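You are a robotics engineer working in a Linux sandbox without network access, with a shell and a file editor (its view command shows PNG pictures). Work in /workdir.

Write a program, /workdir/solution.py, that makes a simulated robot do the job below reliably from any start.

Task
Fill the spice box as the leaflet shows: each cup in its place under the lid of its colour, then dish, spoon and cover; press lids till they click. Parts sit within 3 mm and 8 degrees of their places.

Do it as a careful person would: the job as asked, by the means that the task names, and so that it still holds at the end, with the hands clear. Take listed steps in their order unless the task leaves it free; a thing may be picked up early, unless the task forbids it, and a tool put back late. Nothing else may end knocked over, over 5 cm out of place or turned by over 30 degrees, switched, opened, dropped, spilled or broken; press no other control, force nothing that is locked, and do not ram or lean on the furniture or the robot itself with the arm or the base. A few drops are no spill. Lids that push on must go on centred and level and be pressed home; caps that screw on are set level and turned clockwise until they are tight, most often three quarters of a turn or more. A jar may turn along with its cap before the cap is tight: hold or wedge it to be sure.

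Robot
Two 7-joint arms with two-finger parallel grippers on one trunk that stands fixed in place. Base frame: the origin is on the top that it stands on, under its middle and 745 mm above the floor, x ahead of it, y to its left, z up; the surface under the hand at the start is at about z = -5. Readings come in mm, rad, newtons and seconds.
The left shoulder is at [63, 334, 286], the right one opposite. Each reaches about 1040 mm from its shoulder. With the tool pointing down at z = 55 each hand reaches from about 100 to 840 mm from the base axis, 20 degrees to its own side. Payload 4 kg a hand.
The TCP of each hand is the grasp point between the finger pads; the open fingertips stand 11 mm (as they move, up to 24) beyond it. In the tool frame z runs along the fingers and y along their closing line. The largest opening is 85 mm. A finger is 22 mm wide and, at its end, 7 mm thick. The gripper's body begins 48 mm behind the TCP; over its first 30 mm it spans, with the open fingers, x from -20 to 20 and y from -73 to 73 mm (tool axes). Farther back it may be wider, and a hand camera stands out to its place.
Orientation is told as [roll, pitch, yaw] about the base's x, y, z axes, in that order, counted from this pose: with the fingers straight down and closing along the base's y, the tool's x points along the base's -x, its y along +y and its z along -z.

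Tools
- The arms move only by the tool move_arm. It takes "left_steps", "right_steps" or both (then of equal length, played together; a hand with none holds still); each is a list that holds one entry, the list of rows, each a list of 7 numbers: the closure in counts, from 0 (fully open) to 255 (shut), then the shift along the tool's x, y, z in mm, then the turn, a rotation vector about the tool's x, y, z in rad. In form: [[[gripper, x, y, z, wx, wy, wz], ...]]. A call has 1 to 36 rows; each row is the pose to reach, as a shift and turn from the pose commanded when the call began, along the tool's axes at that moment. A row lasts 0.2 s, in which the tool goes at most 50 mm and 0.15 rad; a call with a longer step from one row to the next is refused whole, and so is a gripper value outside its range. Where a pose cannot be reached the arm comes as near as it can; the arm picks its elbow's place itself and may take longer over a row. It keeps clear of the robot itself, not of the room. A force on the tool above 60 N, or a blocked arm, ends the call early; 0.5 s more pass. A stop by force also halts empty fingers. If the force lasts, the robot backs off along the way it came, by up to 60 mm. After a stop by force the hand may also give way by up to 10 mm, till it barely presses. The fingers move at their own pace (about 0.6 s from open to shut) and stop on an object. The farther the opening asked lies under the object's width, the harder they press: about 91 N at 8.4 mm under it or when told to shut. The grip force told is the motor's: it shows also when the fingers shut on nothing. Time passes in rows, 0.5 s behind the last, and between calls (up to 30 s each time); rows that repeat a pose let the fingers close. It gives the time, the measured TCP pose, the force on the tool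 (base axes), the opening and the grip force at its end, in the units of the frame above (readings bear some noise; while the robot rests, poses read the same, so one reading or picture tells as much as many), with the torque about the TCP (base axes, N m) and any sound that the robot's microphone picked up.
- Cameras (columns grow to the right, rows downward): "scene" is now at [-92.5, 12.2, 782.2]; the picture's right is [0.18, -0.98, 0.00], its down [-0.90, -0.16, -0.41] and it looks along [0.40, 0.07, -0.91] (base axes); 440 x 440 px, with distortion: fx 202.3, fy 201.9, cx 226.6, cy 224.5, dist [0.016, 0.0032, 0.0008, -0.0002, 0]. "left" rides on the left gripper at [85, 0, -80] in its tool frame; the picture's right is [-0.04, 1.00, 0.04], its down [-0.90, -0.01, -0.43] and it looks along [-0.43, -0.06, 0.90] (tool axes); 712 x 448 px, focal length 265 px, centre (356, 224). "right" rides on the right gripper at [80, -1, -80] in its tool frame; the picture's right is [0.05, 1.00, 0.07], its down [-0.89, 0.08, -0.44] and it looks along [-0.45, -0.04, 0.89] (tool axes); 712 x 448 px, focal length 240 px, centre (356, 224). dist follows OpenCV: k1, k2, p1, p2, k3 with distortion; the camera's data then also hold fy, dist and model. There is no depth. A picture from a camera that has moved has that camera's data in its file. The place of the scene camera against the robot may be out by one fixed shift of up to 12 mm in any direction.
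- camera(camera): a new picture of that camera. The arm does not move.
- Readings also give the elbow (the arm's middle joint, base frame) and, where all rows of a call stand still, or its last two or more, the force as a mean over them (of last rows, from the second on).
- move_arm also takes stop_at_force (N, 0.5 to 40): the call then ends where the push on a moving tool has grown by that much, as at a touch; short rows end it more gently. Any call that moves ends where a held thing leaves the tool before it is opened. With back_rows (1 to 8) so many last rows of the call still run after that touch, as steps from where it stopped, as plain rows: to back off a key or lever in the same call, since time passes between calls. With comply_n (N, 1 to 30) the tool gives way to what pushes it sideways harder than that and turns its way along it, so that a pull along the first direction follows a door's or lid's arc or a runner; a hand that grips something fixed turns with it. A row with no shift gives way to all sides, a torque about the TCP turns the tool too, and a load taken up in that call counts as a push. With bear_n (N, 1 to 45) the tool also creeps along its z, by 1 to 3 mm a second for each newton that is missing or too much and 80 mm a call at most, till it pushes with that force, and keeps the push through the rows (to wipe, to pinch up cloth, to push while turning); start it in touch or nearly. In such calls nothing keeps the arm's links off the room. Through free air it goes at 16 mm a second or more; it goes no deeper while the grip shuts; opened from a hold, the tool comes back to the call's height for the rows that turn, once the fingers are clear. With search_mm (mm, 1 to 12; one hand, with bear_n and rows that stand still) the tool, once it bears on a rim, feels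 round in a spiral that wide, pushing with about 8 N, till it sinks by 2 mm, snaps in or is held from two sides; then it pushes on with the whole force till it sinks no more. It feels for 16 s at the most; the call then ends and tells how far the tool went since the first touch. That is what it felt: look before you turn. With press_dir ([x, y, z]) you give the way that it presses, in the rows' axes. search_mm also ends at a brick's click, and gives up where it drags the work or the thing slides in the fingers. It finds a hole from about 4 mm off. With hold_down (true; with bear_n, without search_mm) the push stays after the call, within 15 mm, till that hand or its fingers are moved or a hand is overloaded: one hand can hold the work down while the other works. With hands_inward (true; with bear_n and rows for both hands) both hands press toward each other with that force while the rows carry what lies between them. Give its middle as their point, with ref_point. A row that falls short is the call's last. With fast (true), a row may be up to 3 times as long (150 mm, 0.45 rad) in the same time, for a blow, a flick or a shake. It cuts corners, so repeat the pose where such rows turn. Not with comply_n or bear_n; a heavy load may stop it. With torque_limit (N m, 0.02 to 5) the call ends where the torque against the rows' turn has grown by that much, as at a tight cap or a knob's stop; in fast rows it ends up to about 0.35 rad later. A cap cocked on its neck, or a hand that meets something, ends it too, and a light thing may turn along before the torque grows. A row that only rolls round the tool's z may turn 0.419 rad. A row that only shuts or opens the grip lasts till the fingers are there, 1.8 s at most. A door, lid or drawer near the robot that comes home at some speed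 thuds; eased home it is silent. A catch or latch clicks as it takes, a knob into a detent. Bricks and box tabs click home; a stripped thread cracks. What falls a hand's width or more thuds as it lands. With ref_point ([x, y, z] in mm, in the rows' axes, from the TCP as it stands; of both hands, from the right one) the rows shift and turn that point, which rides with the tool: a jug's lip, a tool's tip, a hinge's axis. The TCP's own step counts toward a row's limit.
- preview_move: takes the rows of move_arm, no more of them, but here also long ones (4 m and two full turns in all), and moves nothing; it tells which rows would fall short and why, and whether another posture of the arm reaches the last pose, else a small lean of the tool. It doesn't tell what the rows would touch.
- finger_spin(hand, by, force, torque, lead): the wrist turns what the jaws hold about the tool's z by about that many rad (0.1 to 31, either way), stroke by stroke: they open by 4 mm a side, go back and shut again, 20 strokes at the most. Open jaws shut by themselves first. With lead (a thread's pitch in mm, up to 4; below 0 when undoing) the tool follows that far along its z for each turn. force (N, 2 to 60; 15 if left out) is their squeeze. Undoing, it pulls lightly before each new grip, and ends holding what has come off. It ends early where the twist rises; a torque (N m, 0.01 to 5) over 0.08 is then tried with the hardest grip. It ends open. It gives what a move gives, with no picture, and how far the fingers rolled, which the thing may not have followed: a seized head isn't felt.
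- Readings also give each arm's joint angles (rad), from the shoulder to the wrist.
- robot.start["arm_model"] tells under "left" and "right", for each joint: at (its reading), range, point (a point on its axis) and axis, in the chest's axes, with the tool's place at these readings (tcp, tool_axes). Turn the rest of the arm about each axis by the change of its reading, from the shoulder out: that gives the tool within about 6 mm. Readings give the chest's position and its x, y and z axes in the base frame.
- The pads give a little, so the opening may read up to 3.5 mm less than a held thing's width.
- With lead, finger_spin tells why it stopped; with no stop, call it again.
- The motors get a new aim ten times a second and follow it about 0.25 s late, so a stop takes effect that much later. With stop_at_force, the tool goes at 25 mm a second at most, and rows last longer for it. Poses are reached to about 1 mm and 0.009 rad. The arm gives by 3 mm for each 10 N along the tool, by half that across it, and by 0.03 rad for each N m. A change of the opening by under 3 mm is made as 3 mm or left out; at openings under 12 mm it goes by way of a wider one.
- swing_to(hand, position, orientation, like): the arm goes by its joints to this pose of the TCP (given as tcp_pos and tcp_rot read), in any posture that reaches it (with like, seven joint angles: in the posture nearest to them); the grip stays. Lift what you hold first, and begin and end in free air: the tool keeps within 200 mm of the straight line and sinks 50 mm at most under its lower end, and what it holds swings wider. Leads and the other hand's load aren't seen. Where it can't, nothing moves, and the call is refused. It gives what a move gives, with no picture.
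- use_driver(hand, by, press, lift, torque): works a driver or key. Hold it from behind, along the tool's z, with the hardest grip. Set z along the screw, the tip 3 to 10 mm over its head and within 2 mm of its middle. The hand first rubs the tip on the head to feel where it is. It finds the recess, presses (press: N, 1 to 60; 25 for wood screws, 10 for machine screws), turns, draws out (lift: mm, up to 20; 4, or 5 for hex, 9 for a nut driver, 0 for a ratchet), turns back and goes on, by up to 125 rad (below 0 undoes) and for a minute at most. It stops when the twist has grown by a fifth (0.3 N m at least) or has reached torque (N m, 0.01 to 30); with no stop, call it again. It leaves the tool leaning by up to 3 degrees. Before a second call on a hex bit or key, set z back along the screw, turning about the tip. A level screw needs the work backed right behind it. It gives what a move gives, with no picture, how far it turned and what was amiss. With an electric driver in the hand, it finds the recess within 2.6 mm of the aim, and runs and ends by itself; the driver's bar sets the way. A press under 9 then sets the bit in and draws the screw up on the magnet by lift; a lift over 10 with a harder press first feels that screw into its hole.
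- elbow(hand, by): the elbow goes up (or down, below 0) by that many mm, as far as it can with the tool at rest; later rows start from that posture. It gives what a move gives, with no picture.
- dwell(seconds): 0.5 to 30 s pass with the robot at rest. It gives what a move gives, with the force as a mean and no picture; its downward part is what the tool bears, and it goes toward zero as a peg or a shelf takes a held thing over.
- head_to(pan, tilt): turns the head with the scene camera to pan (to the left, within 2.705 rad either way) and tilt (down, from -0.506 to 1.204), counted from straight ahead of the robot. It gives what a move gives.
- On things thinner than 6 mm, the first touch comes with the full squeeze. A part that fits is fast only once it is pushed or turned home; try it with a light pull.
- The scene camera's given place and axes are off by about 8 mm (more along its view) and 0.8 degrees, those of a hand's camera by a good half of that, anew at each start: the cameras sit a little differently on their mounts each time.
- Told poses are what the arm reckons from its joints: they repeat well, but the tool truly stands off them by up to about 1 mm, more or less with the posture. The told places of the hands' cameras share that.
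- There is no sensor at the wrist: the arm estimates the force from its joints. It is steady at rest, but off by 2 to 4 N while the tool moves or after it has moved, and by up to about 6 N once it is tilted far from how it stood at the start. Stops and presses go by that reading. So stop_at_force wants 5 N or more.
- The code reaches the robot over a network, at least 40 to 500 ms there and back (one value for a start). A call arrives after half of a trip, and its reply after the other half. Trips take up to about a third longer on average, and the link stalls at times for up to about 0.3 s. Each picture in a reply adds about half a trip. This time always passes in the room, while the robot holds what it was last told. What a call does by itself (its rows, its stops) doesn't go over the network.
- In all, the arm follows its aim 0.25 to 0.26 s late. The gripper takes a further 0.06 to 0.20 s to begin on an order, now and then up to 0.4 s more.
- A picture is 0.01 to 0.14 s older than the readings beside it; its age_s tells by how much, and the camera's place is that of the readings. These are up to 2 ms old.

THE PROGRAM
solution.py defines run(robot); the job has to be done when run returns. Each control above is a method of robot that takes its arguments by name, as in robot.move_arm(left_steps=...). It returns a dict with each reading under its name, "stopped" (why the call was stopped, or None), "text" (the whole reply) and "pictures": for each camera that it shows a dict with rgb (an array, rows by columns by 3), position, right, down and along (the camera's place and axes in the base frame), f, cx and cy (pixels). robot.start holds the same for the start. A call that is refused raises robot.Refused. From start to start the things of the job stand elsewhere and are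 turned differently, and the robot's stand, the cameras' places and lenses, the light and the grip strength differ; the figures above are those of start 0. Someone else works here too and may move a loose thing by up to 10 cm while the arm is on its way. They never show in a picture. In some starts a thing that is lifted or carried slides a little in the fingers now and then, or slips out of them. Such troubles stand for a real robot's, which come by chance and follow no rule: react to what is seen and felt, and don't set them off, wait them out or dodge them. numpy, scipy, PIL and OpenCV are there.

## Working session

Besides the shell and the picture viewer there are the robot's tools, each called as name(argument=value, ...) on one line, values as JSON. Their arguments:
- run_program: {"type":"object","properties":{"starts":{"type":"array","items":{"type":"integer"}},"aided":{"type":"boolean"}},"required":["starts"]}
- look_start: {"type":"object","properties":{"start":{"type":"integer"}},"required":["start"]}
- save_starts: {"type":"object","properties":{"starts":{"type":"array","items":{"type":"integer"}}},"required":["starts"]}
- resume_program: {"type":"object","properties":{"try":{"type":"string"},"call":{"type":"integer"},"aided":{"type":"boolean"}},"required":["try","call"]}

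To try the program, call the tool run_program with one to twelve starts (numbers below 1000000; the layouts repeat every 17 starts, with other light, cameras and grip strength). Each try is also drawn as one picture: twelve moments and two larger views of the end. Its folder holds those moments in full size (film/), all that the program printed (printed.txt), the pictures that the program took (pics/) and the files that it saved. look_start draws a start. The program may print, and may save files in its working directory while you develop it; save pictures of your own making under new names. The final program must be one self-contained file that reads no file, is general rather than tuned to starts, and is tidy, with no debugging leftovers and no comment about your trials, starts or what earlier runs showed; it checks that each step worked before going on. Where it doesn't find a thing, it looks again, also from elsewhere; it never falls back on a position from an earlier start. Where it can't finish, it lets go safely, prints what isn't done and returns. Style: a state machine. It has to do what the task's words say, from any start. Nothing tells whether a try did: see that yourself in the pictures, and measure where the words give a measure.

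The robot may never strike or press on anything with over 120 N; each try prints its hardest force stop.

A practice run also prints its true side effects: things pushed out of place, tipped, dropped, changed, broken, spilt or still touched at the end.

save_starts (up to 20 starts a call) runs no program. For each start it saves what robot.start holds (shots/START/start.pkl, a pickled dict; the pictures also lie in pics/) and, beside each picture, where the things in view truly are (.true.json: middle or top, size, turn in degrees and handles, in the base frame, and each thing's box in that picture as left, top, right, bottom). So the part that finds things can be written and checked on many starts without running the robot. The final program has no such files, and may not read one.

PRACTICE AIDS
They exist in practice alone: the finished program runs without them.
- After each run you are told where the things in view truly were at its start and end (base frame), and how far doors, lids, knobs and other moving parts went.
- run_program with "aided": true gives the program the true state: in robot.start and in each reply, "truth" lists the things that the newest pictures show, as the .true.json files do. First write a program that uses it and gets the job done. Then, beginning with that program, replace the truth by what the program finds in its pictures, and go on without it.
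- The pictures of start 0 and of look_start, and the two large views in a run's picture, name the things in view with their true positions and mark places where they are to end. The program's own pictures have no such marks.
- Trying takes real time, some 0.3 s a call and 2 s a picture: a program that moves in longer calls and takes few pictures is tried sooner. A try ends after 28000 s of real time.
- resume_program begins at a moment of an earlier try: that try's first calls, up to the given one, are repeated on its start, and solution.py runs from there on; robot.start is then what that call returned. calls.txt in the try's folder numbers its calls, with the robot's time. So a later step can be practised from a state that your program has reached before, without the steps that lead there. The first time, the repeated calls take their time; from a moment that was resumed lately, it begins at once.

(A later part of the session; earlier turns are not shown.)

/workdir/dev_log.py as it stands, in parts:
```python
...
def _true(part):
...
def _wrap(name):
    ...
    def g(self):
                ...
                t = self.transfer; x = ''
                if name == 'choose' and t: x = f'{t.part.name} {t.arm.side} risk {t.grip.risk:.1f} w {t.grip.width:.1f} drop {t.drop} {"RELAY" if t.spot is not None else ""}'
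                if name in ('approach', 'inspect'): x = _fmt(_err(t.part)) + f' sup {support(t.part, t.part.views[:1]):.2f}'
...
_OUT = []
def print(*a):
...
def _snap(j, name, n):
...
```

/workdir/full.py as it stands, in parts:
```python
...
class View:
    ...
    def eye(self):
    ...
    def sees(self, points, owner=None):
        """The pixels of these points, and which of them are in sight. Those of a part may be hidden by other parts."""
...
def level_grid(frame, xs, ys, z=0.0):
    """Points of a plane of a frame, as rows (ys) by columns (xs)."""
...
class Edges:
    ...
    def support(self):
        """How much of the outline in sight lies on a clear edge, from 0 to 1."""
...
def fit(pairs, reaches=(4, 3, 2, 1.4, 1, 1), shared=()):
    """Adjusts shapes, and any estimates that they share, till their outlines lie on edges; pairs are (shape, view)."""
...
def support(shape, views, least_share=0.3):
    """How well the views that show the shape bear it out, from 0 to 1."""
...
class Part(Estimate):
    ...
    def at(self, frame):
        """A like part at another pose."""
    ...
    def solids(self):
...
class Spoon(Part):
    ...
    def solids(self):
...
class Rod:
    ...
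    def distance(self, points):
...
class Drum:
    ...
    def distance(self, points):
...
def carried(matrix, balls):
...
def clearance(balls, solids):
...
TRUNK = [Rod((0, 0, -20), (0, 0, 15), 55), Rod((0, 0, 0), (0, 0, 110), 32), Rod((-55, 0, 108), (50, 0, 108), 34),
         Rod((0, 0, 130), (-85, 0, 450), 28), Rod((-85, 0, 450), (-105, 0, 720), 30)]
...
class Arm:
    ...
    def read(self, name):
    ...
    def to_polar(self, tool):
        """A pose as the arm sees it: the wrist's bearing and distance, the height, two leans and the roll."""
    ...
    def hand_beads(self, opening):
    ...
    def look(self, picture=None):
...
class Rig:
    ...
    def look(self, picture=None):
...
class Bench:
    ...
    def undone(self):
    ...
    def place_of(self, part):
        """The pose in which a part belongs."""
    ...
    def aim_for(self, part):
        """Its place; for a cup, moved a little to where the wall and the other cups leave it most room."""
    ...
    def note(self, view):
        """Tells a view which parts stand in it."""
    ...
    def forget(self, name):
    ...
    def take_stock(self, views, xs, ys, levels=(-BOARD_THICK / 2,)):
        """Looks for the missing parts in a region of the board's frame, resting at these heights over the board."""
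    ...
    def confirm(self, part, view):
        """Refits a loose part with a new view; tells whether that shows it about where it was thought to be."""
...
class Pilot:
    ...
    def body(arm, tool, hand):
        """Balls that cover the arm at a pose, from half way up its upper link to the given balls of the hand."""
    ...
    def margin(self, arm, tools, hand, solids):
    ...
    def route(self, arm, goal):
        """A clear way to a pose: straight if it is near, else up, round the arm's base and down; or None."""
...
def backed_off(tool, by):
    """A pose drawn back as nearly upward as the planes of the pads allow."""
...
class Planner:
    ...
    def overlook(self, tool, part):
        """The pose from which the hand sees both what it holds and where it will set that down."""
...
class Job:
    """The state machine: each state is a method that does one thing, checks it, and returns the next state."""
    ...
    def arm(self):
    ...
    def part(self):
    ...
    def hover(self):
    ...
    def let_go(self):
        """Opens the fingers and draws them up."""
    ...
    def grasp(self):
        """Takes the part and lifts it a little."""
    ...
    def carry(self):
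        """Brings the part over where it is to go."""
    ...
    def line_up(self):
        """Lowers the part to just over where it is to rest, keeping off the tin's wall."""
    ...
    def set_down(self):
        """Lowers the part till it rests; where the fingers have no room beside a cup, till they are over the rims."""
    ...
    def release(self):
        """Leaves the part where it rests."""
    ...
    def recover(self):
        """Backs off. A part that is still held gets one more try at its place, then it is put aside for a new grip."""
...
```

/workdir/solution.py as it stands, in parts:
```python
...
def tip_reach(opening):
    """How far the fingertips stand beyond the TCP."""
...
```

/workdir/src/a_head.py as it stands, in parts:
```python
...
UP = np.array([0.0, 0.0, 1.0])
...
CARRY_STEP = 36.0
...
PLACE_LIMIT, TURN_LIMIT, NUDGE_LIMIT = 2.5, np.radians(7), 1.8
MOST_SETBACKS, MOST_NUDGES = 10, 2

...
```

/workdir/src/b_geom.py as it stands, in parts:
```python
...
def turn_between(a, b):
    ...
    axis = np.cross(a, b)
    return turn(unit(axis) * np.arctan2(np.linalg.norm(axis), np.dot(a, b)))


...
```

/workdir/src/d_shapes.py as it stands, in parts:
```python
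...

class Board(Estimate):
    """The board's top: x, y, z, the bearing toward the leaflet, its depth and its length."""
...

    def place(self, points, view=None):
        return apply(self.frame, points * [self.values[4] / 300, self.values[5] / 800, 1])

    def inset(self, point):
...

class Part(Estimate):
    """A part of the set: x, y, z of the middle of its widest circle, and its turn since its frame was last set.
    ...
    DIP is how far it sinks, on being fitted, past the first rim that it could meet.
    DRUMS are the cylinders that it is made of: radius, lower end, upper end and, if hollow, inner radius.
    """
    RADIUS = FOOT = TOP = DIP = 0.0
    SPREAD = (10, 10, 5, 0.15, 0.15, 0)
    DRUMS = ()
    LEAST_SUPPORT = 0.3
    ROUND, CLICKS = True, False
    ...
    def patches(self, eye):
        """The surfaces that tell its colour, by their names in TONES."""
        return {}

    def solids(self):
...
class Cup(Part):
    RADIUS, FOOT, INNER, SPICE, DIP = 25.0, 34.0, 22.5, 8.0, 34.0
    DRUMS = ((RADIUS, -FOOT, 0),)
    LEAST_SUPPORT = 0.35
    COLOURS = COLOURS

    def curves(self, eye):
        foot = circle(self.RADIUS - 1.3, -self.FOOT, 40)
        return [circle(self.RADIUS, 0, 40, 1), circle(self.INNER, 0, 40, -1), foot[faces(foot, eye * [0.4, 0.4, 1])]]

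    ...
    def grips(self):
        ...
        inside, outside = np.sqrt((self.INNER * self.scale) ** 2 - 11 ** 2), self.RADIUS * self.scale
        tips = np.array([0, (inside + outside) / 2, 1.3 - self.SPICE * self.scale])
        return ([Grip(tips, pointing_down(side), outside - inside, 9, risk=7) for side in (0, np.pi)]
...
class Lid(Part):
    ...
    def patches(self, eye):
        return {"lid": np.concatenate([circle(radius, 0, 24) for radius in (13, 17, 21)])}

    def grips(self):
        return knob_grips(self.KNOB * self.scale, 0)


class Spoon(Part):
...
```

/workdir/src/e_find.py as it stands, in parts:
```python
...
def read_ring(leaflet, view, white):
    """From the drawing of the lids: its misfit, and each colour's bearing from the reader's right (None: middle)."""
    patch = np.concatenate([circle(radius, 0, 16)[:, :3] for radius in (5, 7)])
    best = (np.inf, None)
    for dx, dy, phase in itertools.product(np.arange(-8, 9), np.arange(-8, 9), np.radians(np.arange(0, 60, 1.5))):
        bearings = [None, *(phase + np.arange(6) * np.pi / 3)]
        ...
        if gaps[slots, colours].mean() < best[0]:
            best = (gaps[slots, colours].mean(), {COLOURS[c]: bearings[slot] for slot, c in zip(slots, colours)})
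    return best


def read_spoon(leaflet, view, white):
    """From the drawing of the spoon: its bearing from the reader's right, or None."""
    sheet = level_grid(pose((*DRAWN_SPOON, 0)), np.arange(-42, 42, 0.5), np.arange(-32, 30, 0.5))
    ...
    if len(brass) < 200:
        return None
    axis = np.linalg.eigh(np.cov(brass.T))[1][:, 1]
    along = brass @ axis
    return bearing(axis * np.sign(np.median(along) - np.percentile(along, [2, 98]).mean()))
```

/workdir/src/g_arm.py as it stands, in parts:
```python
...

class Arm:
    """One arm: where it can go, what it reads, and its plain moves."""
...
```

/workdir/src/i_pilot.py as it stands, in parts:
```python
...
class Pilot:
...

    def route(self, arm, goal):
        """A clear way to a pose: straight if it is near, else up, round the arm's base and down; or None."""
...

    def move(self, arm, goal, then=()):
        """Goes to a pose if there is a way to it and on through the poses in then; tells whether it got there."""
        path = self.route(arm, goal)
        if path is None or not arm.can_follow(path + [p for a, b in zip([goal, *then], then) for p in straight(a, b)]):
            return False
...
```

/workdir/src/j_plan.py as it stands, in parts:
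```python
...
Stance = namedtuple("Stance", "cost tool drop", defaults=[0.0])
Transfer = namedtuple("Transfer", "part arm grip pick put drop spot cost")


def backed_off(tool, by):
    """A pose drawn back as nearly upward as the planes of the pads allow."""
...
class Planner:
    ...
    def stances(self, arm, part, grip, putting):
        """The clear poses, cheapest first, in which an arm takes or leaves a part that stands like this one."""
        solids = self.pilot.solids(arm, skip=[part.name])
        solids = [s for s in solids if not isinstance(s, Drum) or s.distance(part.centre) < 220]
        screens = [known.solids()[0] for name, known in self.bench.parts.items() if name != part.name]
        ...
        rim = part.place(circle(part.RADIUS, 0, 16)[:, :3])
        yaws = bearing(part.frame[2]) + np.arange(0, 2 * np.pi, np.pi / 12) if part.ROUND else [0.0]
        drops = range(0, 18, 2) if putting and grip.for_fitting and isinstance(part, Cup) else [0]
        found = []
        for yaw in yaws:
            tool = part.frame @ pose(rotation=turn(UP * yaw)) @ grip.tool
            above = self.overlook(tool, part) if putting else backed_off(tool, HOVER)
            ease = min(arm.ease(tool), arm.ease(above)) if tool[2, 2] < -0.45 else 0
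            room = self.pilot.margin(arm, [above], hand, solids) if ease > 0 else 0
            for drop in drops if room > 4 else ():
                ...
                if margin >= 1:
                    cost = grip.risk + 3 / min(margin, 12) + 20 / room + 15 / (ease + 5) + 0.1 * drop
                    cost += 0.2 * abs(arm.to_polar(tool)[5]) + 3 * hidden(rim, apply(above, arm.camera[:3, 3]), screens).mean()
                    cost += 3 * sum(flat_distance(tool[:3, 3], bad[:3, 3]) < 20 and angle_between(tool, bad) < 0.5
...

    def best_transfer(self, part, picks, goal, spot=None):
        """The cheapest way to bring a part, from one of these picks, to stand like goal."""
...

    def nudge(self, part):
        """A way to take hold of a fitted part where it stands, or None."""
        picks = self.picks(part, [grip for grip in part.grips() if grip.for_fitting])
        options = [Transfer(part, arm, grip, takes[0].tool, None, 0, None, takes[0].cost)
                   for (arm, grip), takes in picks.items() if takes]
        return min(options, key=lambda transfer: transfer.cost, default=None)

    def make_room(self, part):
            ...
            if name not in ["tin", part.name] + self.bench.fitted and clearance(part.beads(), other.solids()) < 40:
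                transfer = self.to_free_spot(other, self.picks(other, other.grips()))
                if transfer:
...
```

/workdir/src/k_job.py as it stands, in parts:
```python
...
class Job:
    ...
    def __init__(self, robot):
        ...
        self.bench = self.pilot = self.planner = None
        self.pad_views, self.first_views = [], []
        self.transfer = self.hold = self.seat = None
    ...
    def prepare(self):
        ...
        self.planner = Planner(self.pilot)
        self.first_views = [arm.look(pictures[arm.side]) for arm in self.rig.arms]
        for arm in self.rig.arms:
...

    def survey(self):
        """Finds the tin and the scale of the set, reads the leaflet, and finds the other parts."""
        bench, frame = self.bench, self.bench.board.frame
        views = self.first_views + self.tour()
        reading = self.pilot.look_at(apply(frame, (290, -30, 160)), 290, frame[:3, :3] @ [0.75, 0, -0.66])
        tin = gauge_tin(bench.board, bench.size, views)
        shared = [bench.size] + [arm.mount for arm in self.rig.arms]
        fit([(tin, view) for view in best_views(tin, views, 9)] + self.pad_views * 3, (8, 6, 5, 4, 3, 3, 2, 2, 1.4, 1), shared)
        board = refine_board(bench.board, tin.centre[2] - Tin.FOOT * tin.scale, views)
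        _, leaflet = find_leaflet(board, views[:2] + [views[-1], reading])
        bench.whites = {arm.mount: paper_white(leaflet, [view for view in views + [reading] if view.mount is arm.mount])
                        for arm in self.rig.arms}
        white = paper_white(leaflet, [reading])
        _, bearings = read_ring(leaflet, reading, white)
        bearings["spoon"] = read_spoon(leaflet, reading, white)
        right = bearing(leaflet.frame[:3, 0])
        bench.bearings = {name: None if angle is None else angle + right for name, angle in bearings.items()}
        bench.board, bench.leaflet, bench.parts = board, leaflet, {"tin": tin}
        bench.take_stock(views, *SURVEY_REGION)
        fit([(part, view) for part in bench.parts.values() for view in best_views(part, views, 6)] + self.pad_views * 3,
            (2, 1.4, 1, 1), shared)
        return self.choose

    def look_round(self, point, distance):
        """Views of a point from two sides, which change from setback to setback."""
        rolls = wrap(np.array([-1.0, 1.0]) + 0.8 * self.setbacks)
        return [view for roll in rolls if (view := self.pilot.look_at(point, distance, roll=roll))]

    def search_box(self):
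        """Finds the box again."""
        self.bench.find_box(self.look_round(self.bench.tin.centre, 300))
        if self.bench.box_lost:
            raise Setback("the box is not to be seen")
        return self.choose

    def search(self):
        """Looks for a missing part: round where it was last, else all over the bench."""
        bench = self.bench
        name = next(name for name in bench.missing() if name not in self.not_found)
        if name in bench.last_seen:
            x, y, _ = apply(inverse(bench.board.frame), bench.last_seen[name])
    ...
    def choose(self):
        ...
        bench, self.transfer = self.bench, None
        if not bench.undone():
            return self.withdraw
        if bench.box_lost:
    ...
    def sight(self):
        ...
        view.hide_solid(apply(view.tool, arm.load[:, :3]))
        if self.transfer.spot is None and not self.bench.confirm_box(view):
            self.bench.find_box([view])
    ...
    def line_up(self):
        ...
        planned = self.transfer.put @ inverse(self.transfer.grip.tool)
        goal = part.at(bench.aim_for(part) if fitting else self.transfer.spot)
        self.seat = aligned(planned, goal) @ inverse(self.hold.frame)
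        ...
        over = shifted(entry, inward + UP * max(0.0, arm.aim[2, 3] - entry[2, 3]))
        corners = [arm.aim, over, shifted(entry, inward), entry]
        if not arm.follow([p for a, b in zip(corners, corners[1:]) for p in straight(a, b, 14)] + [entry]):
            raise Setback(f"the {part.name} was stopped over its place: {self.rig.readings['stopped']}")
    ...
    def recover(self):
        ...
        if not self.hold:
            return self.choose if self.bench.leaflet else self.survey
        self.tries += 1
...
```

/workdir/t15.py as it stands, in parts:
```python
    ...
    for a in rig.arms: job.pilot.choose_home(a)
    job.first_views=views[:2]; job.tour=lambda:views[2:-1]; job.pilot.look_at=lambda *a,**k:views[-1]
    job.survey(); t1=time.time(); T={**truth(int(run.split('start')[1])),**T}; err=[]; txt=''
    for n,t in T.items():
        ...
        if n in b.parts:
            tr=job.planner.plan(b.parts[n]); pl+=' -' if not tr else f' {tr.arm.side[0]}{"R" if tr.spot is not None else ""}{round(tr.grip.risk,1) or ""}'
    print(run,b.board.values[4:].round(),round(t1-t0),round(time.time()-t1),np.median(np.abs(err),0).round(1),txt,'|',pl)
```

```bash
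cd /workdir && tail -n 16 runs/019_start1/out.txt | cut -c1-150; echo; grep -A1 Setback runs/019_start2/out.txt | cut -c1-150 | head -8; tail -n 8 runs/019_start2/out.txt | cut -c1-150; echo; grep Setback runs/019_start1[45]/out.txt | cut -c1-150; tail -n 20 runs/019_start15/out.txt | cut -c1-150
```

```text
#78 183s grasp width 53.1 f 92.0
#84 188s sight hold [ 0.   0.3 -0.7] q 0.75 held err[-0.3  0.3 -0.2] tilt 1/1 tin err[-0.1  0.6 -0.1] tilt 0/0
#86 195s set_down dz [-0.  -0.4 14.3] F [0.5, -0.6, 0.6] 
#89 198s inspect err[-0.1  0.2 -0.8] tilt 0/0 sup 0.00 off [-0.2  0.2  0. ]
#90 198s choose green cup right risk 1.6 w 53.4 drop 0 RELAY
#90 220s approach err[ 0.3 -0.2 -0.7] tilt 0/0 sup 0.75
#97 227s grasp width 53.1 f 92.5
Setback in carry: the right arm finds no way with the green cup
#101 230s recover 
Setback in carry: the right arm finds no way with the green cup
#103 234s recover 
Setback in carry: the right arm finds no way with the green cup
#105 237s recover 
Setback in carry: the right arm finds no way with the green cup
#106 241s recover 
Not fitted: green cup, white cup, blue cup, orange cup, black cup, yellow lid, red lid, green lid, white lid, blue lid, orange lid, black lid, dish, s

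Setback in approach: the left arm finds no way to the black lid
#291 629s recover 
--
Setback in approach: the left arm finds no way to the black lid
#293 632s recover 
--
Setback in approach: the left arm finds no way to the black lid
#295 635s recover 
#309 655s choose black lid left risk 1.4 w 15.0 drop 0 
#309 655s approach  sup 0.64
Setback in approach: the left arm finds no way to the black lid
#309 658s recover 
#311 658s choose black lid left risk 1.4 w 15.0 drop 0 
#311 658s approach  sup 0.64
Setback in approach: the left arm finds no way to the black lid
Not fitted: black lid, dish, spoon, cover.

#352 685s choose dish right risk 0.0 w 12.8 drop 0 
#352 691s approach err[-0.1 -0.4  0.7] tilt 0/0 sup 0.76
#355 698s grasp width 12.3 f 72.0
#361 702s sight hold [-0.8  1.2 -0.3] q 0.69 held err[-0.6 -0.2 -0.2] tilt 0/0 tin err[-0.3  0.2  0.9] tilt 0/0
#363 708s set_down dz [ 0.4 -0.2 -0.8] F [-2.4, -1.4, 3.4] snap
#366 712s inspect err[-0.2  0.4  0.2] tilt 0/0 sup 0.00 off [0.1 0.2 0. ]
#367 712s choose spoon left risk 0.0 w 8.5 drop 0 
#367 722s approach err[0.2 0.4 0.9] tilt 0/0 sup 0.41
#372 730s grasp width 8.4 f 71.7
#379 736s sight hold [0.3 0.3 1.7] q 0.69 held err[-1.  -0.2  0.5] tilt 2/1 tin err[ 0.2 -0.2  0.9] tilt 0/0
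#381 742s set_down dz [ 0.5 -0.2  0.3] F [3.6, -0.4, 3.5] snap
#384 746s inspect err[-1.  -0.9  0.5] tilt 0/0 sup 0.00 off [-0.3 -0.5  0. ]
#385 746s choose cover right risk 0.0 w 25.5 drop 0 
#385 757s approach  sup 0.74
#390 764s grasp width 25.2 f 71.4
#396 768s sight hold [-0.   0.2 -0.7] q 0.76 held  tin err[-0.3 -0.2  0.9] tilt 0/0
#398 780s press dz [0.4 0.3 0.7] F [-1.4, -1.6, 1.0] snap
#406 783s inspect  sup 0.00 off [0.4 0.3 0. ]
#407 783s choose 
The spice box is filled and closed.
```

```bash
cd /workdir && cat > rt.py <<'E'
from util import *
import full as F, sys
np.set_printoptions(precision=1)
def why(job,arm,goal):
    P=job.pilot; hand=np.concatenate([arm.hand_beads(arm.opening),arm.load]); sol=P.solids(arm,other_at_home=False)
    print('from',arm.to_polar(arm.aim),'to',arm.to_polar(goal),'ends',P.margin(arm,[arm.aim],hand,sol),P.margin(arm,[goal],hand,sol),'twist',arm.twist)
    m=P.margin
    def mm(a,tools,h,s):
        r=m(a,tools,h,s)
        if len(tools)>2:
            k=int(np.argmin([m(a,[t],h,s) for t in tools])); B=P.body(a,tools[k],h); j=int(np.argmin([F.clearance(B,[x]) for x in s])); i=np.argmin(s[j].distance(B[:,:3])-B[:,3])
            print('  margin',round(r,1),k,len(tools),type(s[j]).__name__,j-len(s),getattr(s[j],'a',''),'bead',B[i])
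        return r
    P.margin=mm; r=P.route(arm,goal); P.margin=m; print('route',r and len(r))
run,n,name=sys.argv[1],int(sys.argv[2]),sys.argv[3]
job,b,view,L=restore(run,n,F,name); t=job.transfer
if name=='carry': why(job,t.arm,job.planner.overlook(t.put,job.part.at(t.put@job.hold.frame)))
else: t.arm.opening=t.grip.opening; why(job,t.arm,F.backed_off(t.pick,F.HOVER))
for x in L[n+1:n+3]: print(x[0],x[2].get('text','')[:200] if x[0]=='preview_move' else '')
E
python rt.py 019_start1 101 carry; python rt.py 019_start2 293 approach
python - <<'E'
from util import *
L=log('019_start14'); i=max(i for i,x in enumerate(L[:int(open('runs/019_start14/out.txt').read().split('\n')[1].split()[0][1:])+1]) if x[2].get('pictures')); print(i)
p=list(L[i][2]['pictures'].values())[0]; mont([p['rgb'][...,::-1]],1,scale=1.5)
E
```

```text
from [  1.3 693.1  52.    0.2   0.1  -1.3] to [  1.4 566.2 135.1   0.1   0.1  -0.8] ends 14.030291082732944 26.488658038729113 twist 0.096
  margin -14.4 1 6 Rod -7 [ 59.9 329.9 265.8] bead [119.  313.  261.3   8. ]
  margin -20.8 2 8 Rod -7 [ 59.9 329.9 265.8] bead [107.6 302.1 278.1   8. ]
  margin -9.9 1 16 Rod -7 [ 59.9 329.9 265.8] bead [121.7 309.2 255.1   8. ]
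  margin -17.2 4 16 Rod -6 [ 59.9 329.9 285.8] bead [111.7 311.7 353.5   8. ]
  margin -12.8 1 23 Rod -7 [ 59.9 329.9 265.8] bead [121.8 319.2 258.2   8. ]
route None
dwell 
move_arm 
from [ -1.  415.8 143.6   0.   -0.    0.7] to [ -1.6 522.6  89.1   0.1  -0.1  -2.3] ends 47.07195385604402 4.370144695610669 twist 0.335
  margin -4.9 30 31 Rod -7 [  59.9 -330.1  265.7] bead [  78.6 -267.6  237.5    8. ]
  margin -4.9 30 31 Rod -7 [  59.9 -330.1  265.7] bead [  78.6 -267.6  237.5    8. ]
  margin -64.3 22 31 Rod -7 [  59.9 -330.1  265.7] bead [  64.6 -319.4  274.8    8. ]
  margin -4.9 30 31 Rod -7 [  59.9 -330.1  265.7] bead [  78.6 -267.6  237.5    8. ]
  margin -4.9 30 31 Rod -7 [  59.9 -330.1  265.7] bead [  78.6 -267.6  237.5    8. ]
  margin -62.9 23 31 Rod -6 [  59.9 -330.1  285.7] bead [  47.4 -324.6  344.8    8. ]
  margin -4.9 30 31 Rod -7 [  59.9 -330.1  265.7] bead [  78.6 -267.6  237.5    8. ]
route None
dwell 
move_arm 
48
```

View /workdir/tmp/a.png

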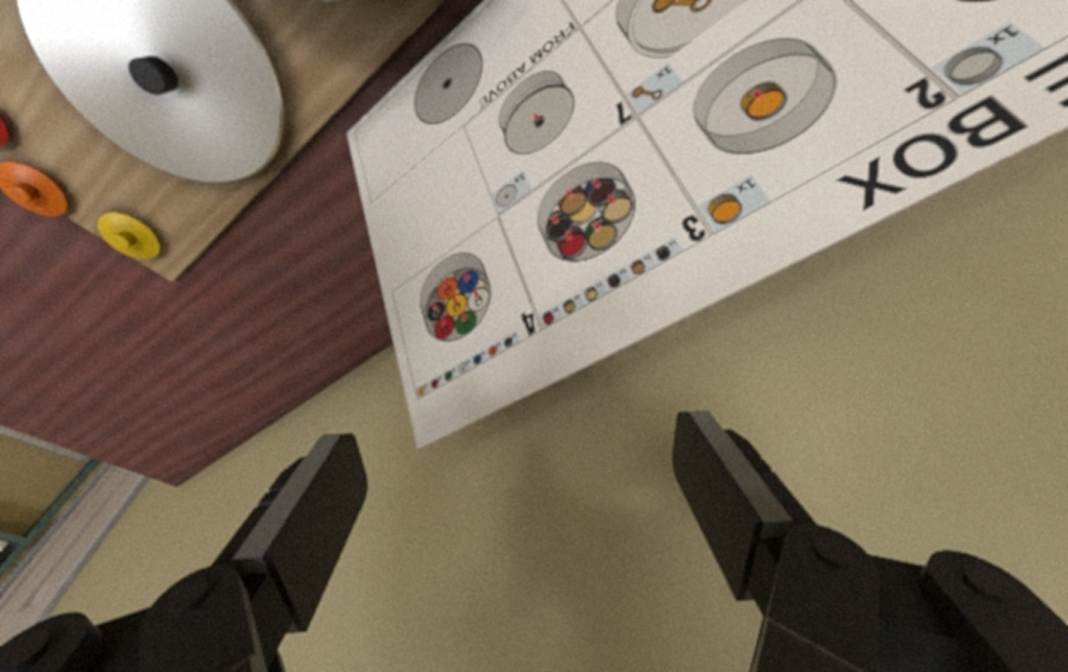

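```bash
cd /workdir && python - <<'E'
from util import sub
def between(path,a,b,new):
    s=open(path).read(); i=s.index(a); j=s.index(b,i) if b else len(s); open(path,'w').write(s[:i]+new+s[j:])
open('util.py','a').write('''def between(path,a,b,new):
    s=open(path).read(); i=s.index(a); j=s.index(b,i) if b else len(s); open(path,'w').write(s[:i]+new+s[j:])
''')
# ---- shapes
sub('src/d_shapes.py','''class Board(Estimate):''','''def drum_outline(top, foot, eye):
    """What an eye sees, from any side, of the two end circles of a drum and of its flanks."""
    near = faces(top, eye)
    flanks = [line(top[i, :3], foot[i, :3], int(top[i, 2] - foot[i, 2]) // 4) for i in np.flatnonzero(near != np.roll(near, 1))]
    return [top[near | (eye[2] > top[0, 2])], foot[near | (eye[2] < foot[0, 2])]] + flanks


class Board(Estimate):''')
sub('src/d_shapes.py','''class Part(Estimate):''','''def turning_grips(radius, waist):
    """Grips across the waist of a toppled round part, with the fingers at any angle to its axis."""
    tools = [pointing_down(0, lean) for lean in np.arange(-np.pi, np.pi, np.pi / 16)]
    return [Grip(UP * waist + 4 * axes[:, 2], axes, 2 * radius - 0.5, 12, False) for axes in tools]


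class Part(Estimate):''')
sub('src/d_shapes.py','''if hollow, inner radius.
''','''if hollow, inner radius.
    TILTS are those at which it can be let go when it is being righted: it then falls upright, or part of the way.
''')
sub('src/d_shapes.py','''    DRUMS = ()
''','''    DRUMS = TILTS = ()
''')
sub('src/d_shapes.py','''    def place(self, points, view=None):
        return apply(self.frame, np.asarray(points) * self.scale)
''','''    def resting(self, point, axes):
        """A like part with these axes that touches the level surface over a point of it."""
        balls = self.at(pose(rotation=axes)).beads()
        return self.at(pose(point - [*balls[:, :2].mean(axis=0), balls[:, 2].min()], axes))

    def place(self, points, view=None):
        return apply(self.frame, np.asarray(points) * self.scale)
''')
sub('src/d_shapes.py','''    DRUMS = ((RADIUS, -FOOT, 0),)
''','''    DRUMS = ((RADIUS, -FOOT, 0),)
    TILTS = (0.3, 0.6, np.pi / 2)
''')
sub('src/d_shapes.py','''        return [circle(self.RADIUS, 0, 40, 1),''','''        if self.is_toppled:
            return drum_outline(circle(self.RADIUS, 0, 40), foot, eye) + [circle(self.INNER, 0, 40)] * int(eye[2] > 0)
        return [circle(self.RADIUS, 0, 40, 1),''')
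sub('src/d_shapes.py','''        tips = np.array([0, (inside + outside) / 2,''','''        if self.is_toppled:
            waist = -self.FOOT / 2 * self.scale
            by_ends = [turn([0, np.pi / 2, 0]) @ pointing_down(side) for side in (np.pi / 2, -np.pi / 2)]
            return turning_grips(outside, waist) + [Grip(UP * waist, axes, -2 * waist, 12, False, 1) for axes in by_ends]
        tips = np.array([0, (inside + outside) / 2,''')
sub('src/d_shapes.py','''    COLOURS = COLOURS
    CLICKS = True

    def curves(self, eye):
''','''    TILTS = (0.8, 1.0, 1.2, 2.3)
    COLOURS = COLOURS
    CLICKS = True

    def curves(self, eye):
        if self.is_toppled:
            return drum_outline(circle(self.RADIUS, -1.3, 56), circle(Cup.INNER, -self.FOOT, 56), eye)
''')
sub('src/d_shapes.py','''(13, 17, 21)])}

    def grips(self):
''','''(13, 17, 21)])}

    def grips(self):
        if self.is_toppled:
            return turning_grips(self.RADIUS * self.scale, -self.DISC)
''')
# ---- routes
sub('src/g_arm.py','''class Arm:''','''def through(corners, step=ROW_STEP):
    return [tool for a, b in zip(corners, corners[1:]) for tool in straight(a, b, step)]


class Arm:''')
between('src/i_pilot.py','    def route(','    def move(','''    def is_clear(self, arm, path, ends, hand, solids):
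        """Whether a way keeps in reach and clear of things, or at least does so no worse than these ends of it."""
        return (min(map(arm.slack, path)) >= min(0.0, *map(arm.slack, ends)) - 3
                and self.margin(arm, path, hand, solids) >= min(8.0, self.margin(arm, ends, hand, solids) - 0.5))

    def way_up(self, arm, tool, hand, solids):
        """The corners of a way from a pose to the travelling height; it edges away from the robot if that is near."""
        lift = UP * max(0.0, self.bench.ceiling - carried(tool, hand)[:, 2].min())
        robot = [solid for solid in solids if isinstance(solid, Rod)]
        plain = [tool, shifted(tool, lift)]
        if self.margin(arm, plain, hand, robot) > 45:
            return plain
        ways = [[tool, shifted(tool, share * lift), shifted(tool, lift + 80 * heading(angle))]
                for share in (1, 0.6, 0) for angle in np.arange(8) * np.pi / 4]
        ways.sort(key=lambda way: -self.margin(arm, way[-1:], hand, robot))
        return next((way for way in ways if self.is_clear(arm, through(way, 15), [tool], hand, solids)), plain)

    def route(self, arm, goal):
        """A clear way to a pose: straight if it is near, else up, round the arm's base and down; or None."""
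        hand, solids = np.concatenate([arm.hand_beads(arm.opening), arm.load]), self.solids(arm, other_at_home=False)
        step = CARRY_STEP if len(arm.load) else ROW_STEP
        ends = [arm.aim, goal]
        if np.linalg.norm(goal[:3, 3] - arm.aim[:3, 3]) < 80 and angle_between(*ends) < 0.3:
            path = straight(*ends, step / 2)
            if self.is_clear(arm, path, ends, hand, solids):
                return path
        up, down = (self.way_up(arm, tool, hand, solids) for tool in ends)
        a, b = arm.to_polar(up[-1]), arm.to_polar(down[-1])
        a[5] += 2 * np.pi * np.round((arm.winding - a[5]) / (2 * np.pi))
        for higher, outward in ((0, 0), (60, 0), (40, 120), (40, -120), (160, 0), (160, 150), (160, -150)):
            bulge = np.array([0, outward, higher, 0, 0, 0])
            across = paced(lambda t: arm.from_polar(a + t * (b - a) + np.sin(np.pi * t) * bulge), step)
            if self.is_clear(arm, across, [up[-1], down[-1]], hand, solids):
                return through(up, step)[:-1] + across[:-1] + through(down[::-1], step)
        return None

''')
sub('src/i_pilot.py','''path + [p for a, b in zip([goal, *then], then) for p in straight(a, b)]''','''path + through([goal, *then])''')
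# ---- planner
sub('src/j_plan.py','"part arm grip pick put drop spot cost"','"part arm grip pick put drop fitting cost"')
sub('src/j_plan.py','''            tool = part.frame @ pose(rotation=turn(UP * yaw)) @ grip.tool
            above = self.overlook(tool, part) if putting else backed_off(tool, HOVER)
            ease = min(arm.ease(tool), arm.ease(above)) if tool[2, 2] < -0.45 else 0
''','''            above = self.overlook(tool, part) if putting else backed_off(tool, HOVER)
            ease = min(arm.ease(tool), arm.ease(above))
''')
sub('src/j_plan.py','''        yaws = bearing(part.frame[2]) + np.arange(0, 2 * np.pi, np.pi / 12) if part.ROUND else [0.0]
''','')
sub('src/j_plan.py','''        for yaw in yaws:
''','''        for tool in tools:
''')
sub('src/j_plan.py','''        solids = self.pilot.solids(arm, skip=[part.name])
''','''        axes = part.frame[:3, :3]
        spins = [turn(UP * (bearing(axes[2]) + k * np.pi / 12)) for k in range(24)] if part.ROUND else [np.eye(3)]
        tools = [pose(part.centre, spin @ axes if putting else axes @ spin) @ grip.tool for spin in spins]
        tools = [tool for tool in tools if tool[2, 2] < -0.45 and abs(tool[2, 1]) < 0.45 and arm.slack(tool) > 0]
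        if not tools:
            return []
        solids = self.pilot.solids(arm, skip=[part.name])
''')
sub('src/j_plan.py','''+ 0.1 * drop
''','''+ 0.1 * drop + 2 * abs(tool[2, 1])
''')
between('src/j_plan.py','    def best_transfer(','    def nudge(','''    def transfers(self, part, picks, goal, fitting, extra_cost=0.0):
        """The ways to bring a part, from one of these picks, to stand like goal."""
        for (arm, grip), takes in picks.items():
            puts = self.stances(arm, goal, grip, True) if takes else []
            for take, put in itertools.product(takes[:10], puts[:10]):
                roll = abs(arm.to_polar(take.tool)[5] - arm.to_polar(put.tool)[5])
                cost = take.cost + put.cost + (0.15 + np.hypot(*put.tool[:2, 2])) * roll + 0.7 * self.pilot.is_home(arm)
                yield Transfer(part, arm, grip, take.tool, put.tool, put.drop, fitting, cost + extra_cost)

    def free_spots(self, part):
        """Points of the board or the top before it, well clear of all else; those on the part's way to the tin first."""
        board, solids = self.bench.board, self.bench.solids([part.name]) + TRUNK
        reach = np.ptp(part.at(pose()).beads()[:, 0]) / 2 + 15 * part.is_toppled
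        space = np.concatenate([circle(r, 4, 24)[:, :3] for r in np.arange(reach + 25, 0, -16)])
        shunned = [part.centre] + [bad[:3, 3] for bad in self.failed]
        spots = []
        for point in level_grid(board.frame, np.arange(-300, 130, 25), np.arange(-500, 501, 25)).reshape(-1, 3):
            inset = board.inset(point)
            point = point - UP * BOARD_THICK * (inset < 0)
            if (abs(inset) > reach + 8 and all(flat_distance(point, other) > 50 for other in shunned)
                    and clearance(beads(space + point, 3), solids) > 0):
                spots.append(point)
        return sorted(spots, key=lambda spot: flat_distance(spot, part.centre) + flat_distance(spot, self.bench.tin.centre))

    def picks(self, part, fitting):
        return {(arm, grip): self.stances(arm, part, grip, False)
                for arm in self.arms for grip in part.grips() if grip.for_fitting or not fitting}

    def to_place(self, part, picks):
        return cheapest(self.transfers(part, picks, part.at(self.bench.place_of(part)), True))

    def to_free_spot(self, part, picks):
        """A transfer to a spot where a hand can take the part, righting it on the way if need be.

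        If the part is due, it must be possible to fit it from there, and the cost of that is counted in.
        """
        upright = levelled(part.frame, 0)[:3, :3]
        tilted = [turn([0, sign * tilt, 0]) for tilt in part.TILTS for sign in (1, -1)]
        spots = self.free_spots(part) if any(picks.values()) else []
        for spot in spots[:10] + spots[10:160:3]:
            relay = cheapest(transfer for axes in (tilted if part.is_toppled else [upright])
                             for transfer in self.transfers(part, picks, part.resting(spot, axes), False, 8 * tilt_of(axes)))
            there = part.resting(spot, upright)
            next_picks = self.picks(there, True) if relay else {}
            if part.name not in self.bench.undone()[0] and any(next_picks.values()):
                return relay
            if any(next_picks.values()) and (onward := self.to_place(there, next_picks)):
                return relay._replace(cost=relay.cost + onward.cost)
        return None

    def plan(self, part):
        """The next transfer that gets a part nearer to being fitted, or None."""
        direct = self.to_place(part, self.picks(part, True))
        if direct and direct.cost < PLAIN_COST:
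            return direct
        return cheapest(filter(None, [direct, self.to_free_spot(part, self.picks(part, False))]))

''')
sub('src/j_plan.py','''        picks = self.picks(part, [grip for grip in part.grips() if grip.for_fitting])
        options = [Transfer(part, arm, grip, takes[0].tool, None, 0, None, takes[0].cost)
                   for (arm, grip), takes in picks.items() if takes]
        return min(options, key=lambda transfer: transfer.cost, default=None)
''','''        return cheapest(Transfer(part, arm, grip, takes[0].tool, None, 0, True, takes[0].cost)
                        for (arm, grip), takes in self.picks(part, True).items() if takes)
''')
sub('src/j_plan.py','self.picks(other, other.grips())','self.picks(other, False)')
sub('src/j_plan.py','''def backed_off(''','''def cheapest(options):
    return min(options, key=lambda option: option.cost, default=None)


def backed_off(''')
sub('src/b_geom.py','''    return turn(unit(axis) * np.arctan2(np.linalg.norm(axis), np.dot(a, b)))''','''    return turn(unit(axis + [0, 1e-8, 0]) * np.arctan2(np.linalg.norm(axis), np.dot(a, b)))''')
sub('src/a_head.py','MOST_SETBACKS, MOST_NUDGES = 10, 2','MOST_SETBACKS, MOST_NUDGES = 14, 2\nPLAIN_COST = 9.0')
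# ---- job
s=open('src/k_job.py').read()
s=s.replace('self.transfer.spot is None','self.transfer.fitting')
open('src/k_job.py','w').write(s)
sub('src/k_job.py','bench.aim_for(part) if fitting else self.transfer.spot','bench.aim_for(part) if fitting else planned')
sub('src/k_job.py','''        corners = [arm.aim, over, shifted(entry, inward), entry]
        if not arm.follow([p for a, b in zip(corners, corners[1:]) for p in straight(a, b, 14)] + [entry]):''','''        if not arm.follow(through([arm.aim, over, shifted(entry, inward), entry], 14) + [entry]):''')
sub('src/k_job.py','''        return self.inspect if self.transfer.fitting else self.choose
''','''        if self.transfer.fitting:
            return self.inspect
        if tilt_of(part.frame) > 0.2:
            self.bench.forget(part.name)
        self.setbacks += 1
        return self.choose if self.setbacks <= MOST_SETBACKS else self.give_up
''')
between('src/k_job.py','    def survey(','    def look_round(','''    def survey(self):
        """Looks over the bench, and finds the tin, the scale of the set, and the leaflet."""
        bench, frame = self.bench, self.bench.board.frame
        self.views = views = self.views[:2] + self.tour()
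        ahead = self.pilot.look_at(apply(frame, (290, -30, 160)), 290, frame[:3, :3] @ [0.75, 0, -0.66])
        tin = gauge_tin(bench.board, bench.size, views)
        self.calibrate([(tin, view) for view in best_views(tin, views, 9)], (8, 6, 5, 4, 3, 3, 2, 2, 1.4, 1))
        if support(tin, best_views(tin, views)) < Tin.LEAST_SUPPORT:
            raise Setback("the tin is not to be seen")
        board = refine_board(bench.board, tin.centre[2] - Tin.FOOT * tin.scale, views)
        views += filter(None, [ahead])
        clearness, leaflet = find_leaflet(board, views[:2] + views[-2:])
        whites = {arm.mount: paper_white(leaflet, [view for view in views if view.mount is arm.mount])
                  for arm in self.rig.arms}
        if clearness < 0.4 or any(white is None for white in whites.values()):
            raise Setback("the leaflet is not to be seen")
        bench.board, bench.leaflet, bench.whites, bench.parts = board, leaflet, whites, {"tin": tin}
        bench.take_stock(views, *SURVEY_REGION)
        self.calibrate([(part, view) for part in bench.parts.values() for view in best_views(part, views, 6)], (2, 1.4, 1, 1))
        return self.read_leaflet

    def calibrate(self, pairs, reaches):
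        """Fits parts to views together with the scale of the set and the seats of the hands' cameras."""
        fit(pairs + self.pad_views * 3, reaches, [self.bench.size] + [arm.mount for arm in self.rig.arms])

    def study(self, drawing, read):
        """Reads a drawing from the newest view; if that fails, from views that are aimed at it."""
        leaflet = self.bench.leaflet
        for distance in (None, 300, 240):
            if distance:
                self.views += filter(None, [self.pilot.look_at(leaflet.place((*drawing, 0)), distance, -leaflet.frame[:3, 2])])
            view = self.views[-1]
            fit([(leaflet, seen) for seen in self.views[:2] + [view] * 3], (4, 2, 1.4))
            white = paper_white(leaflet, [view])
            in_sight = view.sees(leaflet.place(circle(36, 0, 24)[:, :3] + (*drawing, 0)))[1].all()
            if in_sight and white is not None and (reading := read(leaflet, view, white)):
                return reading
        raise Setback("the leaflet can't be read")

    def read_leaflet(self):
        """Reads where each colour belongs, and which way the spoon is to point."""
        angles = self.study(DRAWN_LIDS, read_ring) | self.study(DRAWN_SPOON, read_spoon)
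        right = bearing(self.bench.leaflet.frame[:3, 0])
        self.bench.bearings = {name: None if angle is None else angle + right for name, angle in angles.items()}
        return self.choose

''')
sub('src/k_job.py','self.pad_views, self.first_views = [], []','self.pad_views, self.views = [], []')
sub('src/k_job.py','self.first_views = [arm','self.views = [arm')
sub('src/k_job.py','''        if not bench.undone():
''','''        if not bench.bearings:
            return self.read_leaflet if bench.leaflet else self.survey
        if not bench.undone():
''')
sub('src/k_job.py','return self.choose if self.bench.leaflet else self.survey','return self.choose')
sub('src/e_find.py','''"""From the drawing of the lids: its misfit, and each colour's bearing from the reader's right (None: middle)."""''','''"""From the drawing of the lids, if it is clear: each colour's bearing from the reader's right (None: middle)."""''')
sub('src/e_find.py','''    best = (np.inf, None)
''','''    best = (0.27, {})
''')
sub('src/e_find.py','''zip(slots, colours)})
    return best
''','''zip(slots, colours)})
    return best[1]
''')
sub('src/e_find.py','''"""From the drawing of the spoon: its bearing from the reader's right, or None."""''','''"""From the drawing of the spoon, if it is clear: its bearing from the reader's right."""''')
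sub('src/e_find.py','''        return None
    axis = ''','''        return {}
    axis = ''')
sub('src/e_find.py','''    return bearing(axis * np.sign(np.median(along) - np.percentile(along, [2, 98]).mean()))''','''    return {"spoon": bearing(axis * np.sign(np.median(along) - np.percentile(along, [2, 98]).mean()))}''')
sub('util.py',"job.first_views=views[:2]; job.tour","job.views=views[:2]; job.tour")
sub('util.py',"job.survey();","job.survey(); job.read_leaflet();")
sub('t15.py','"R" if tr.spot is not None else ""','"" if tr.fitting else "R"')
sub('t15.py','{round(tr.grip.risk,1) or ""}','{round(tr.grip.risk,1) or ""}({tr.cost:.0f})')
sub('dev_log.py','''{"RELAY" if t.spot is not None else ""}''','''cost {t.cost:.1f} {"" if t.fitting else "RELAY"}''')
E
sh build.sh && cat t15.py && time python t15.py 013_start4 014_start0 014_start1 013_start14 2>&1 | tail -22 | cut -c1-200;  python rt.py 019_start1 101 carry | tail -3; python rt.py 019_start2 293 approach | tail -3
```

```text
from util import *
import full as F,time,sys
from full import *
for run in sys.argv[1:] or RUNS:
    L,rig,views,pads,T=load(run,F); s=T['spice tin']['size'][0]/162; t0=time.time()
    rig.readings=L[0][2]; board,q=find_board(rig.look(L[0][2]['pictures']['scene']))
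    job=Job.__new__(Job); job.rig=rig; job.bench=b=Bench(board); job.pilot=Pilot(rig,b); job.planner=Planner(job.pilot); job.pad_views=pads
    for a in rig.arms: job.pilot.choose_home(a)
    job.first_views=views[:2]; job.tour=lambda:views[2:-1]; job.pilot.look_at=lambda *a,**k:views[-1]
    job.survey(); t1=time.time(); T={**truth(int(run.split('start')[1])),**T}; err=[]; txt=''
    for n,t in T.items():
        K,c=true_centre(F,n,t,s)
        if K:
            p=b.parts.get(short(n))
            if p is None: txt+=f' MISSING {short(n)} {apply(inverse(b.board.frame),c).round()}'; continue
            e=(p.place([29.5,0,1.2]) if K is Spoon else p.place([0,0,(p.TOP-p.FOOT)/2]))-t['centre']; err.append(e)
            if np.linalg.norm(e)>2.5: txt+=f' {short(n)} {e.round(1)}'
    pl=''
    for n in sum(b.steps()[:2],[]):
        if n in b.parts:
            tr=job.planner.plan(b.parts[n]); pl+=' -' if not tr else f' {tr.arm.side[0]}{"" if tr.fitting else "R"}{round(tr.grip.risk,1) or ""}({tr.cost:.0f})'
    print(run,b.board.values[4:].round(),round(t1-t0),round(time.time()-t1),np.median(np.abs(err),0).round(1),txt,'|',pl)
Traceback (most recent call last):
  File "/workdir/t15.py", line 10, in <module>
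    job.survey(); t1=time.time(); T={**truth(int(run.split('start')[1])),**T}; err=[]; txt=''
    ~~~~~~~~~~^^
  File "/workdir/full.py", line 1773, in survey
    self.views = views = self.views[:2] + self.tour()
                         ^^^^^^^^^^
AttributeError: 'Job' object has no attribute 'views'
route 17
dwell 
move_arm 
route 36
dwell 
move_arm 
real	0m2.433s
user	0m2.288s
sys	0m0.352s
```

```bash
cd /workdir && sed -i 's/job.first_views=/job.views=/; s/job.survey(); /job.survey(); job.read_leaflet(); /' t15.py && (python t15.py 013_start4 014_start0 014_start1 013_start14 013_start6 > tmp/o1 2>&1 & python t15.py 013_start7 013_start20 014_start5 014_start8 014_start13 014_start33 > tmp/o2 2>&1; wait; cat tmp/o1 tmp/o2 | cut -c1-220)
```

```text
013_start4 [297. 799.] 28 12 [0.5 0.5 0.9]  yellow lid [-0.5  1.6  2.1] red lid [-1.1  2.1  3.1] blue lid [-0.6  1.1  2.9] |  r(2) l(5) r(4) lR1.6(6) lR1.6(7) r(4) l(5)
014_start0 [307. 842.] 23 14 [0.3 0.6 0.5]  |  rR1.6(8) l(6) r(6) l(5) r(5) l(5) rR1.6(5)
014_start1 [297. 793.] 26 10 [0.2 0.2 0.5]  |  r(2) l(5) rR4.4(13) r(5) l(4) lR3.2(10) l(5)
Traceback (most recent call last):
  File "/workdir/t15.py", line 10, in <module>
    job.survey(); job.read_leaflet(); t1=time.time(); T={**truth(int(run.split('start')[1])),**T}; err=[]; txt=''
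                  ~~~~~~~~~~~~~~~~^^
  File "/workdir/full.py", line 1811, in read_leaflet
    angles = self.study(DRAWN_LIDS, read_ring) | self.study(DRAWN_SPOON, read_spoon)
                                                 ~~~~~~~~~~^^^^^^^^^^^^^^^^^^^^^^^^^
  File "/workdir/full.py", line 1807, in study
    raise Setback("the leaflet can't be read")
full.Setback: the leaflet can't be read
013_start7 [297. 822.] 24 13 [0.6 0.3 0.7]  |  l(2) r(5) r(5) l(4) r(5) r(4) l(5)
013_start20 [307. 851.] 23 14 [0.3 0.4 0.6]  |  r(2) r(6) l(6) l(5) r(5) l(5) r(5)
014_start5 [299. 816.] 25 12 [0.3 0.5 1. ]  yellow cup [-0.2  2.5 -1.2] green cup [-1.2  1.  -2.9] blue cup [-0.6  2.6 -1. ] orange cup [-1.3  2.5 -2.8] |  l(2) r(6) l(7) l(5) r(8) r(6) r(6)
014_start8 [296. 820.] 25 11 [0.7 0.6 0.4]  |  r(4) l(4) r(5) r(5) l(4) lR1.6(6) l(5)
014_start13 [297. 803.] 24 15 [0.2 0.5 0.3]  |  rR1.6(7) l(6) r(6) l(5) l(5) rR1.6(6) l(5)
014_start33 [307. 822.] 25 9 [0.3 1.  0.4]  |  l(2) l(5) l(5) l(5) l(5) l(4) lR3.2(8)
```

```bash
cd /workdir && cat > exp3.py <<'E'


def _topple(job, name, tilts, final):
    b, P = job.bench, job.planner; part = b.parts[name]; s = part.scale
    grips = turning_grips(25 * s, -17 * s if isinstance(part, Cup) else -3)
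    if isinstance(part, Lid) and not part.is_toppled:
        grips = [Grip(UP * 2.5 + 4 * pointing_down(0, l)[:, 2] * [1, 1, 0], pointing_down(0, l), 50 * s, 12, False) for l in (0.9, 1.0, 1.08)]
    picks = {(a, g): P.stances(a, part, g, False) for a in P.arms for g in grips}
    for spot in P.free_spots(part)[:60:3]:
        t = cheapest(t for tilt in tilts for sg in (1, -1) for t in P.transfers(part, picks, part.resting(spot, turn([0, sg * tilt, 0])), False, -8 * tilt))
        if t: break
    else: print('#no topple', name, any(picks.values())); return False
    job.transfer = t; job.hover()
    if not part.is_toppled: b.confirm(part, b.note(job.arm.look()))
    else: job.arm.look()
    job.grasp(); job.carry(); job.arm.look(); job.line_up(); job.set_down(); job.release(); job.setbacks = 0
    z = part.frame[:3, 2]; R = turn(unit(np.cross(UP, z)) * (final - tilt_of(part.frame))) @ part.frame[:3, :3]
    low = part.beads()[np.argmin(part.beads()[:, 2]), :3]
    c = low + (R @ part.frame[:3, :3].T) @ (part.centre - low)
    b.parts[name] = part.at(pose(c, R)); job.arm.look(); print('#toppled', name, len(ROBOT.log), _true(part), c)
    return True
def _sabotage(job):
    done = []
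    for kind, plans in (('cup', [[((np.pi / 2,), np.pi / 2)]] * 2 + [[((np.pi / 2,), np.pi / 2), ((2.6, 2.9), np.pi - 1e-3)]] * 2), ('lid', [[((1.7, 1.8, 1.9), 2.54)]] * 2 + [[((1.7, 1.8, 1.9), 2.54), ((3.13,), 3.13)]] * 2)):
        names = [f'{c} {kind}' for c in np.random.RandomState(int(abs(job.bench.tin.centre[1]) / 20)).permutation(COLOURS)]
        for plan in plans:
            while names:
                name = names.pop()
                try:
                    if name in job.bench.parts and _topple(job, name, *plan[0]):
                        done.append(name)
                        for p in plan[1:]: _topple(job, name, *p)
                        break
                except Setback as e:
                    print('Setback', e); job.hold = None; job.arm.load = job.arm.load[:0]; job.let_go(); job.recover()
    return done
def _choose(job):
    done = _sabotage(job)
    for name in done:
        t = _true((Cup if 'cup' in name else Lid)(job.bench.size, colour=name.split()[0]))
        _snap(job, 'look ' + name, len(ROBOT.log) - 1); print('#look', name, len(ROBOT.log) - 1, t)
        job.look_round(np.array(t['centre'] if t else job.bench.parts[name].centre) + [40, 50, 0], 290)
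    _snap(job, 'tour', len(ROBOT.log) - 1); print('#tour', len(ROBOT.log) - 1); job.tour()
    return job.withdraw
Job.choose = _choose
E
cat full.py dev_log.py exp3.py > solution.py && python - <<'E'
from util import *
import solution as F,types
job,b,views,T=surveyed('013_start7',F)
F.ROBOT=types.SimpleNamespace(log=[],truth={})
class Stop(Exception): pass
def hv(): t=job.transfer; print(t.part.name,t.arm.side,t.cost,t.pick[2,:].round(2),t.put[2,:].round(2)); raise Stop
job.hover=hv
for n,tl in (('red cup',(1.57,)),('blue lid',(1.7,1.8,1.9)),('red lid',(1.7,1.8,1.9)),('green lid',(1.7,1.8,1.9))):
    try: F._topple(job,n,tl,0); print(F._OUT[-1])
    except Stop: pass
E
```

```text
Traceback (most recent call last):
  File "<stdin>", line 3, in <module>
  File "/workdir/util.py", line 57, in surveyed
    job.survey(); job.read_leaflet(); T={**truth(int(run.split('start')[1])),**T}
    ~~~~~~~~~~^^
  File "/workdir/solution.py", line 2147, in g
    n0 = len(ROBOT.log) - 1
             ^^^^^
NameError: name 'ROBOT' is not defined
```

```bash
cd /workdir && python - <<'E'
from util import *
import solution as F,types
F.ROBOT=types.SimpleNamespace(log=[],truth={}); F._snap=lambda *a:0
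job,b,views,T=surveyed('013_start7',F)
class Stop(Exception): pass
def hv(): t=job.transfer; print(t.part.name,t.arm.side,t.cost,t.pick[2,:].round(2),t.put[2,:].round(2)); raise Stop
job.hover=hv
for n,tl in (('red cup',(1.57,)),('blue lid',(1.7,1.8,1.9)),('red lid',(1.7,1.8,1.9)),('green lid',(1.7,1.8,1.9))):
    try: F._topple(job,n,tl,0); print(F._OUT[-1])
    except Stop: pass
a=job.rig.arms[0]; H=a.hand_beads(60)
for l in np.arange(-1.2,1.5,.1):
    B=F.carried(F.pose(rotation=F.pointing_down(0,l))@F.pose((0,0,-F.tip_reach(50))),H); print(round(l,1),round((B[:,2]-B[:,3]).min()),end='; ')
E
rm -f out.txt
```

```text
dbg survey AttributeError("'Job' object has no att
red cup right -9.812514097847465 [ 0.8  0.  -0.6 30.1] [-0.6  0.  -0.8 44.4]
blue lid right -10.788019927986308 [ 0.8 -0.  -0.6 27.6] [-0.8  0.  -0.6 39.1]
red lid right -12.202980645975117 [ 0.8 -0.  -0.5 19. ] [-0.7  0.  -0.7 32.4]
green lid right -10.482825210454534 [ 0.9  0.  -0.5 24.4] [-0.7  0.  -0.7 39. ]
-1.2 -57; -1.1 -44; -1.0 -32; -0.9 -19; -0.8 -7; -0.7 -6; -0.6 -5; -0.5 -4; -0.4 -3; -0.3 -2; -0.2 -1; -0.1 0; 0.0 2; 0.1 0; 0.2 -1; 0.3 -2; 0.4 -3; 0.5 -4; 0.6 -5; 0.7 -6; 0.8 -7; 0.9 -8; 1.0 -9; 1.1 -11; 1.2 -22; 1.3 -33; 1.4 -44; 
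```

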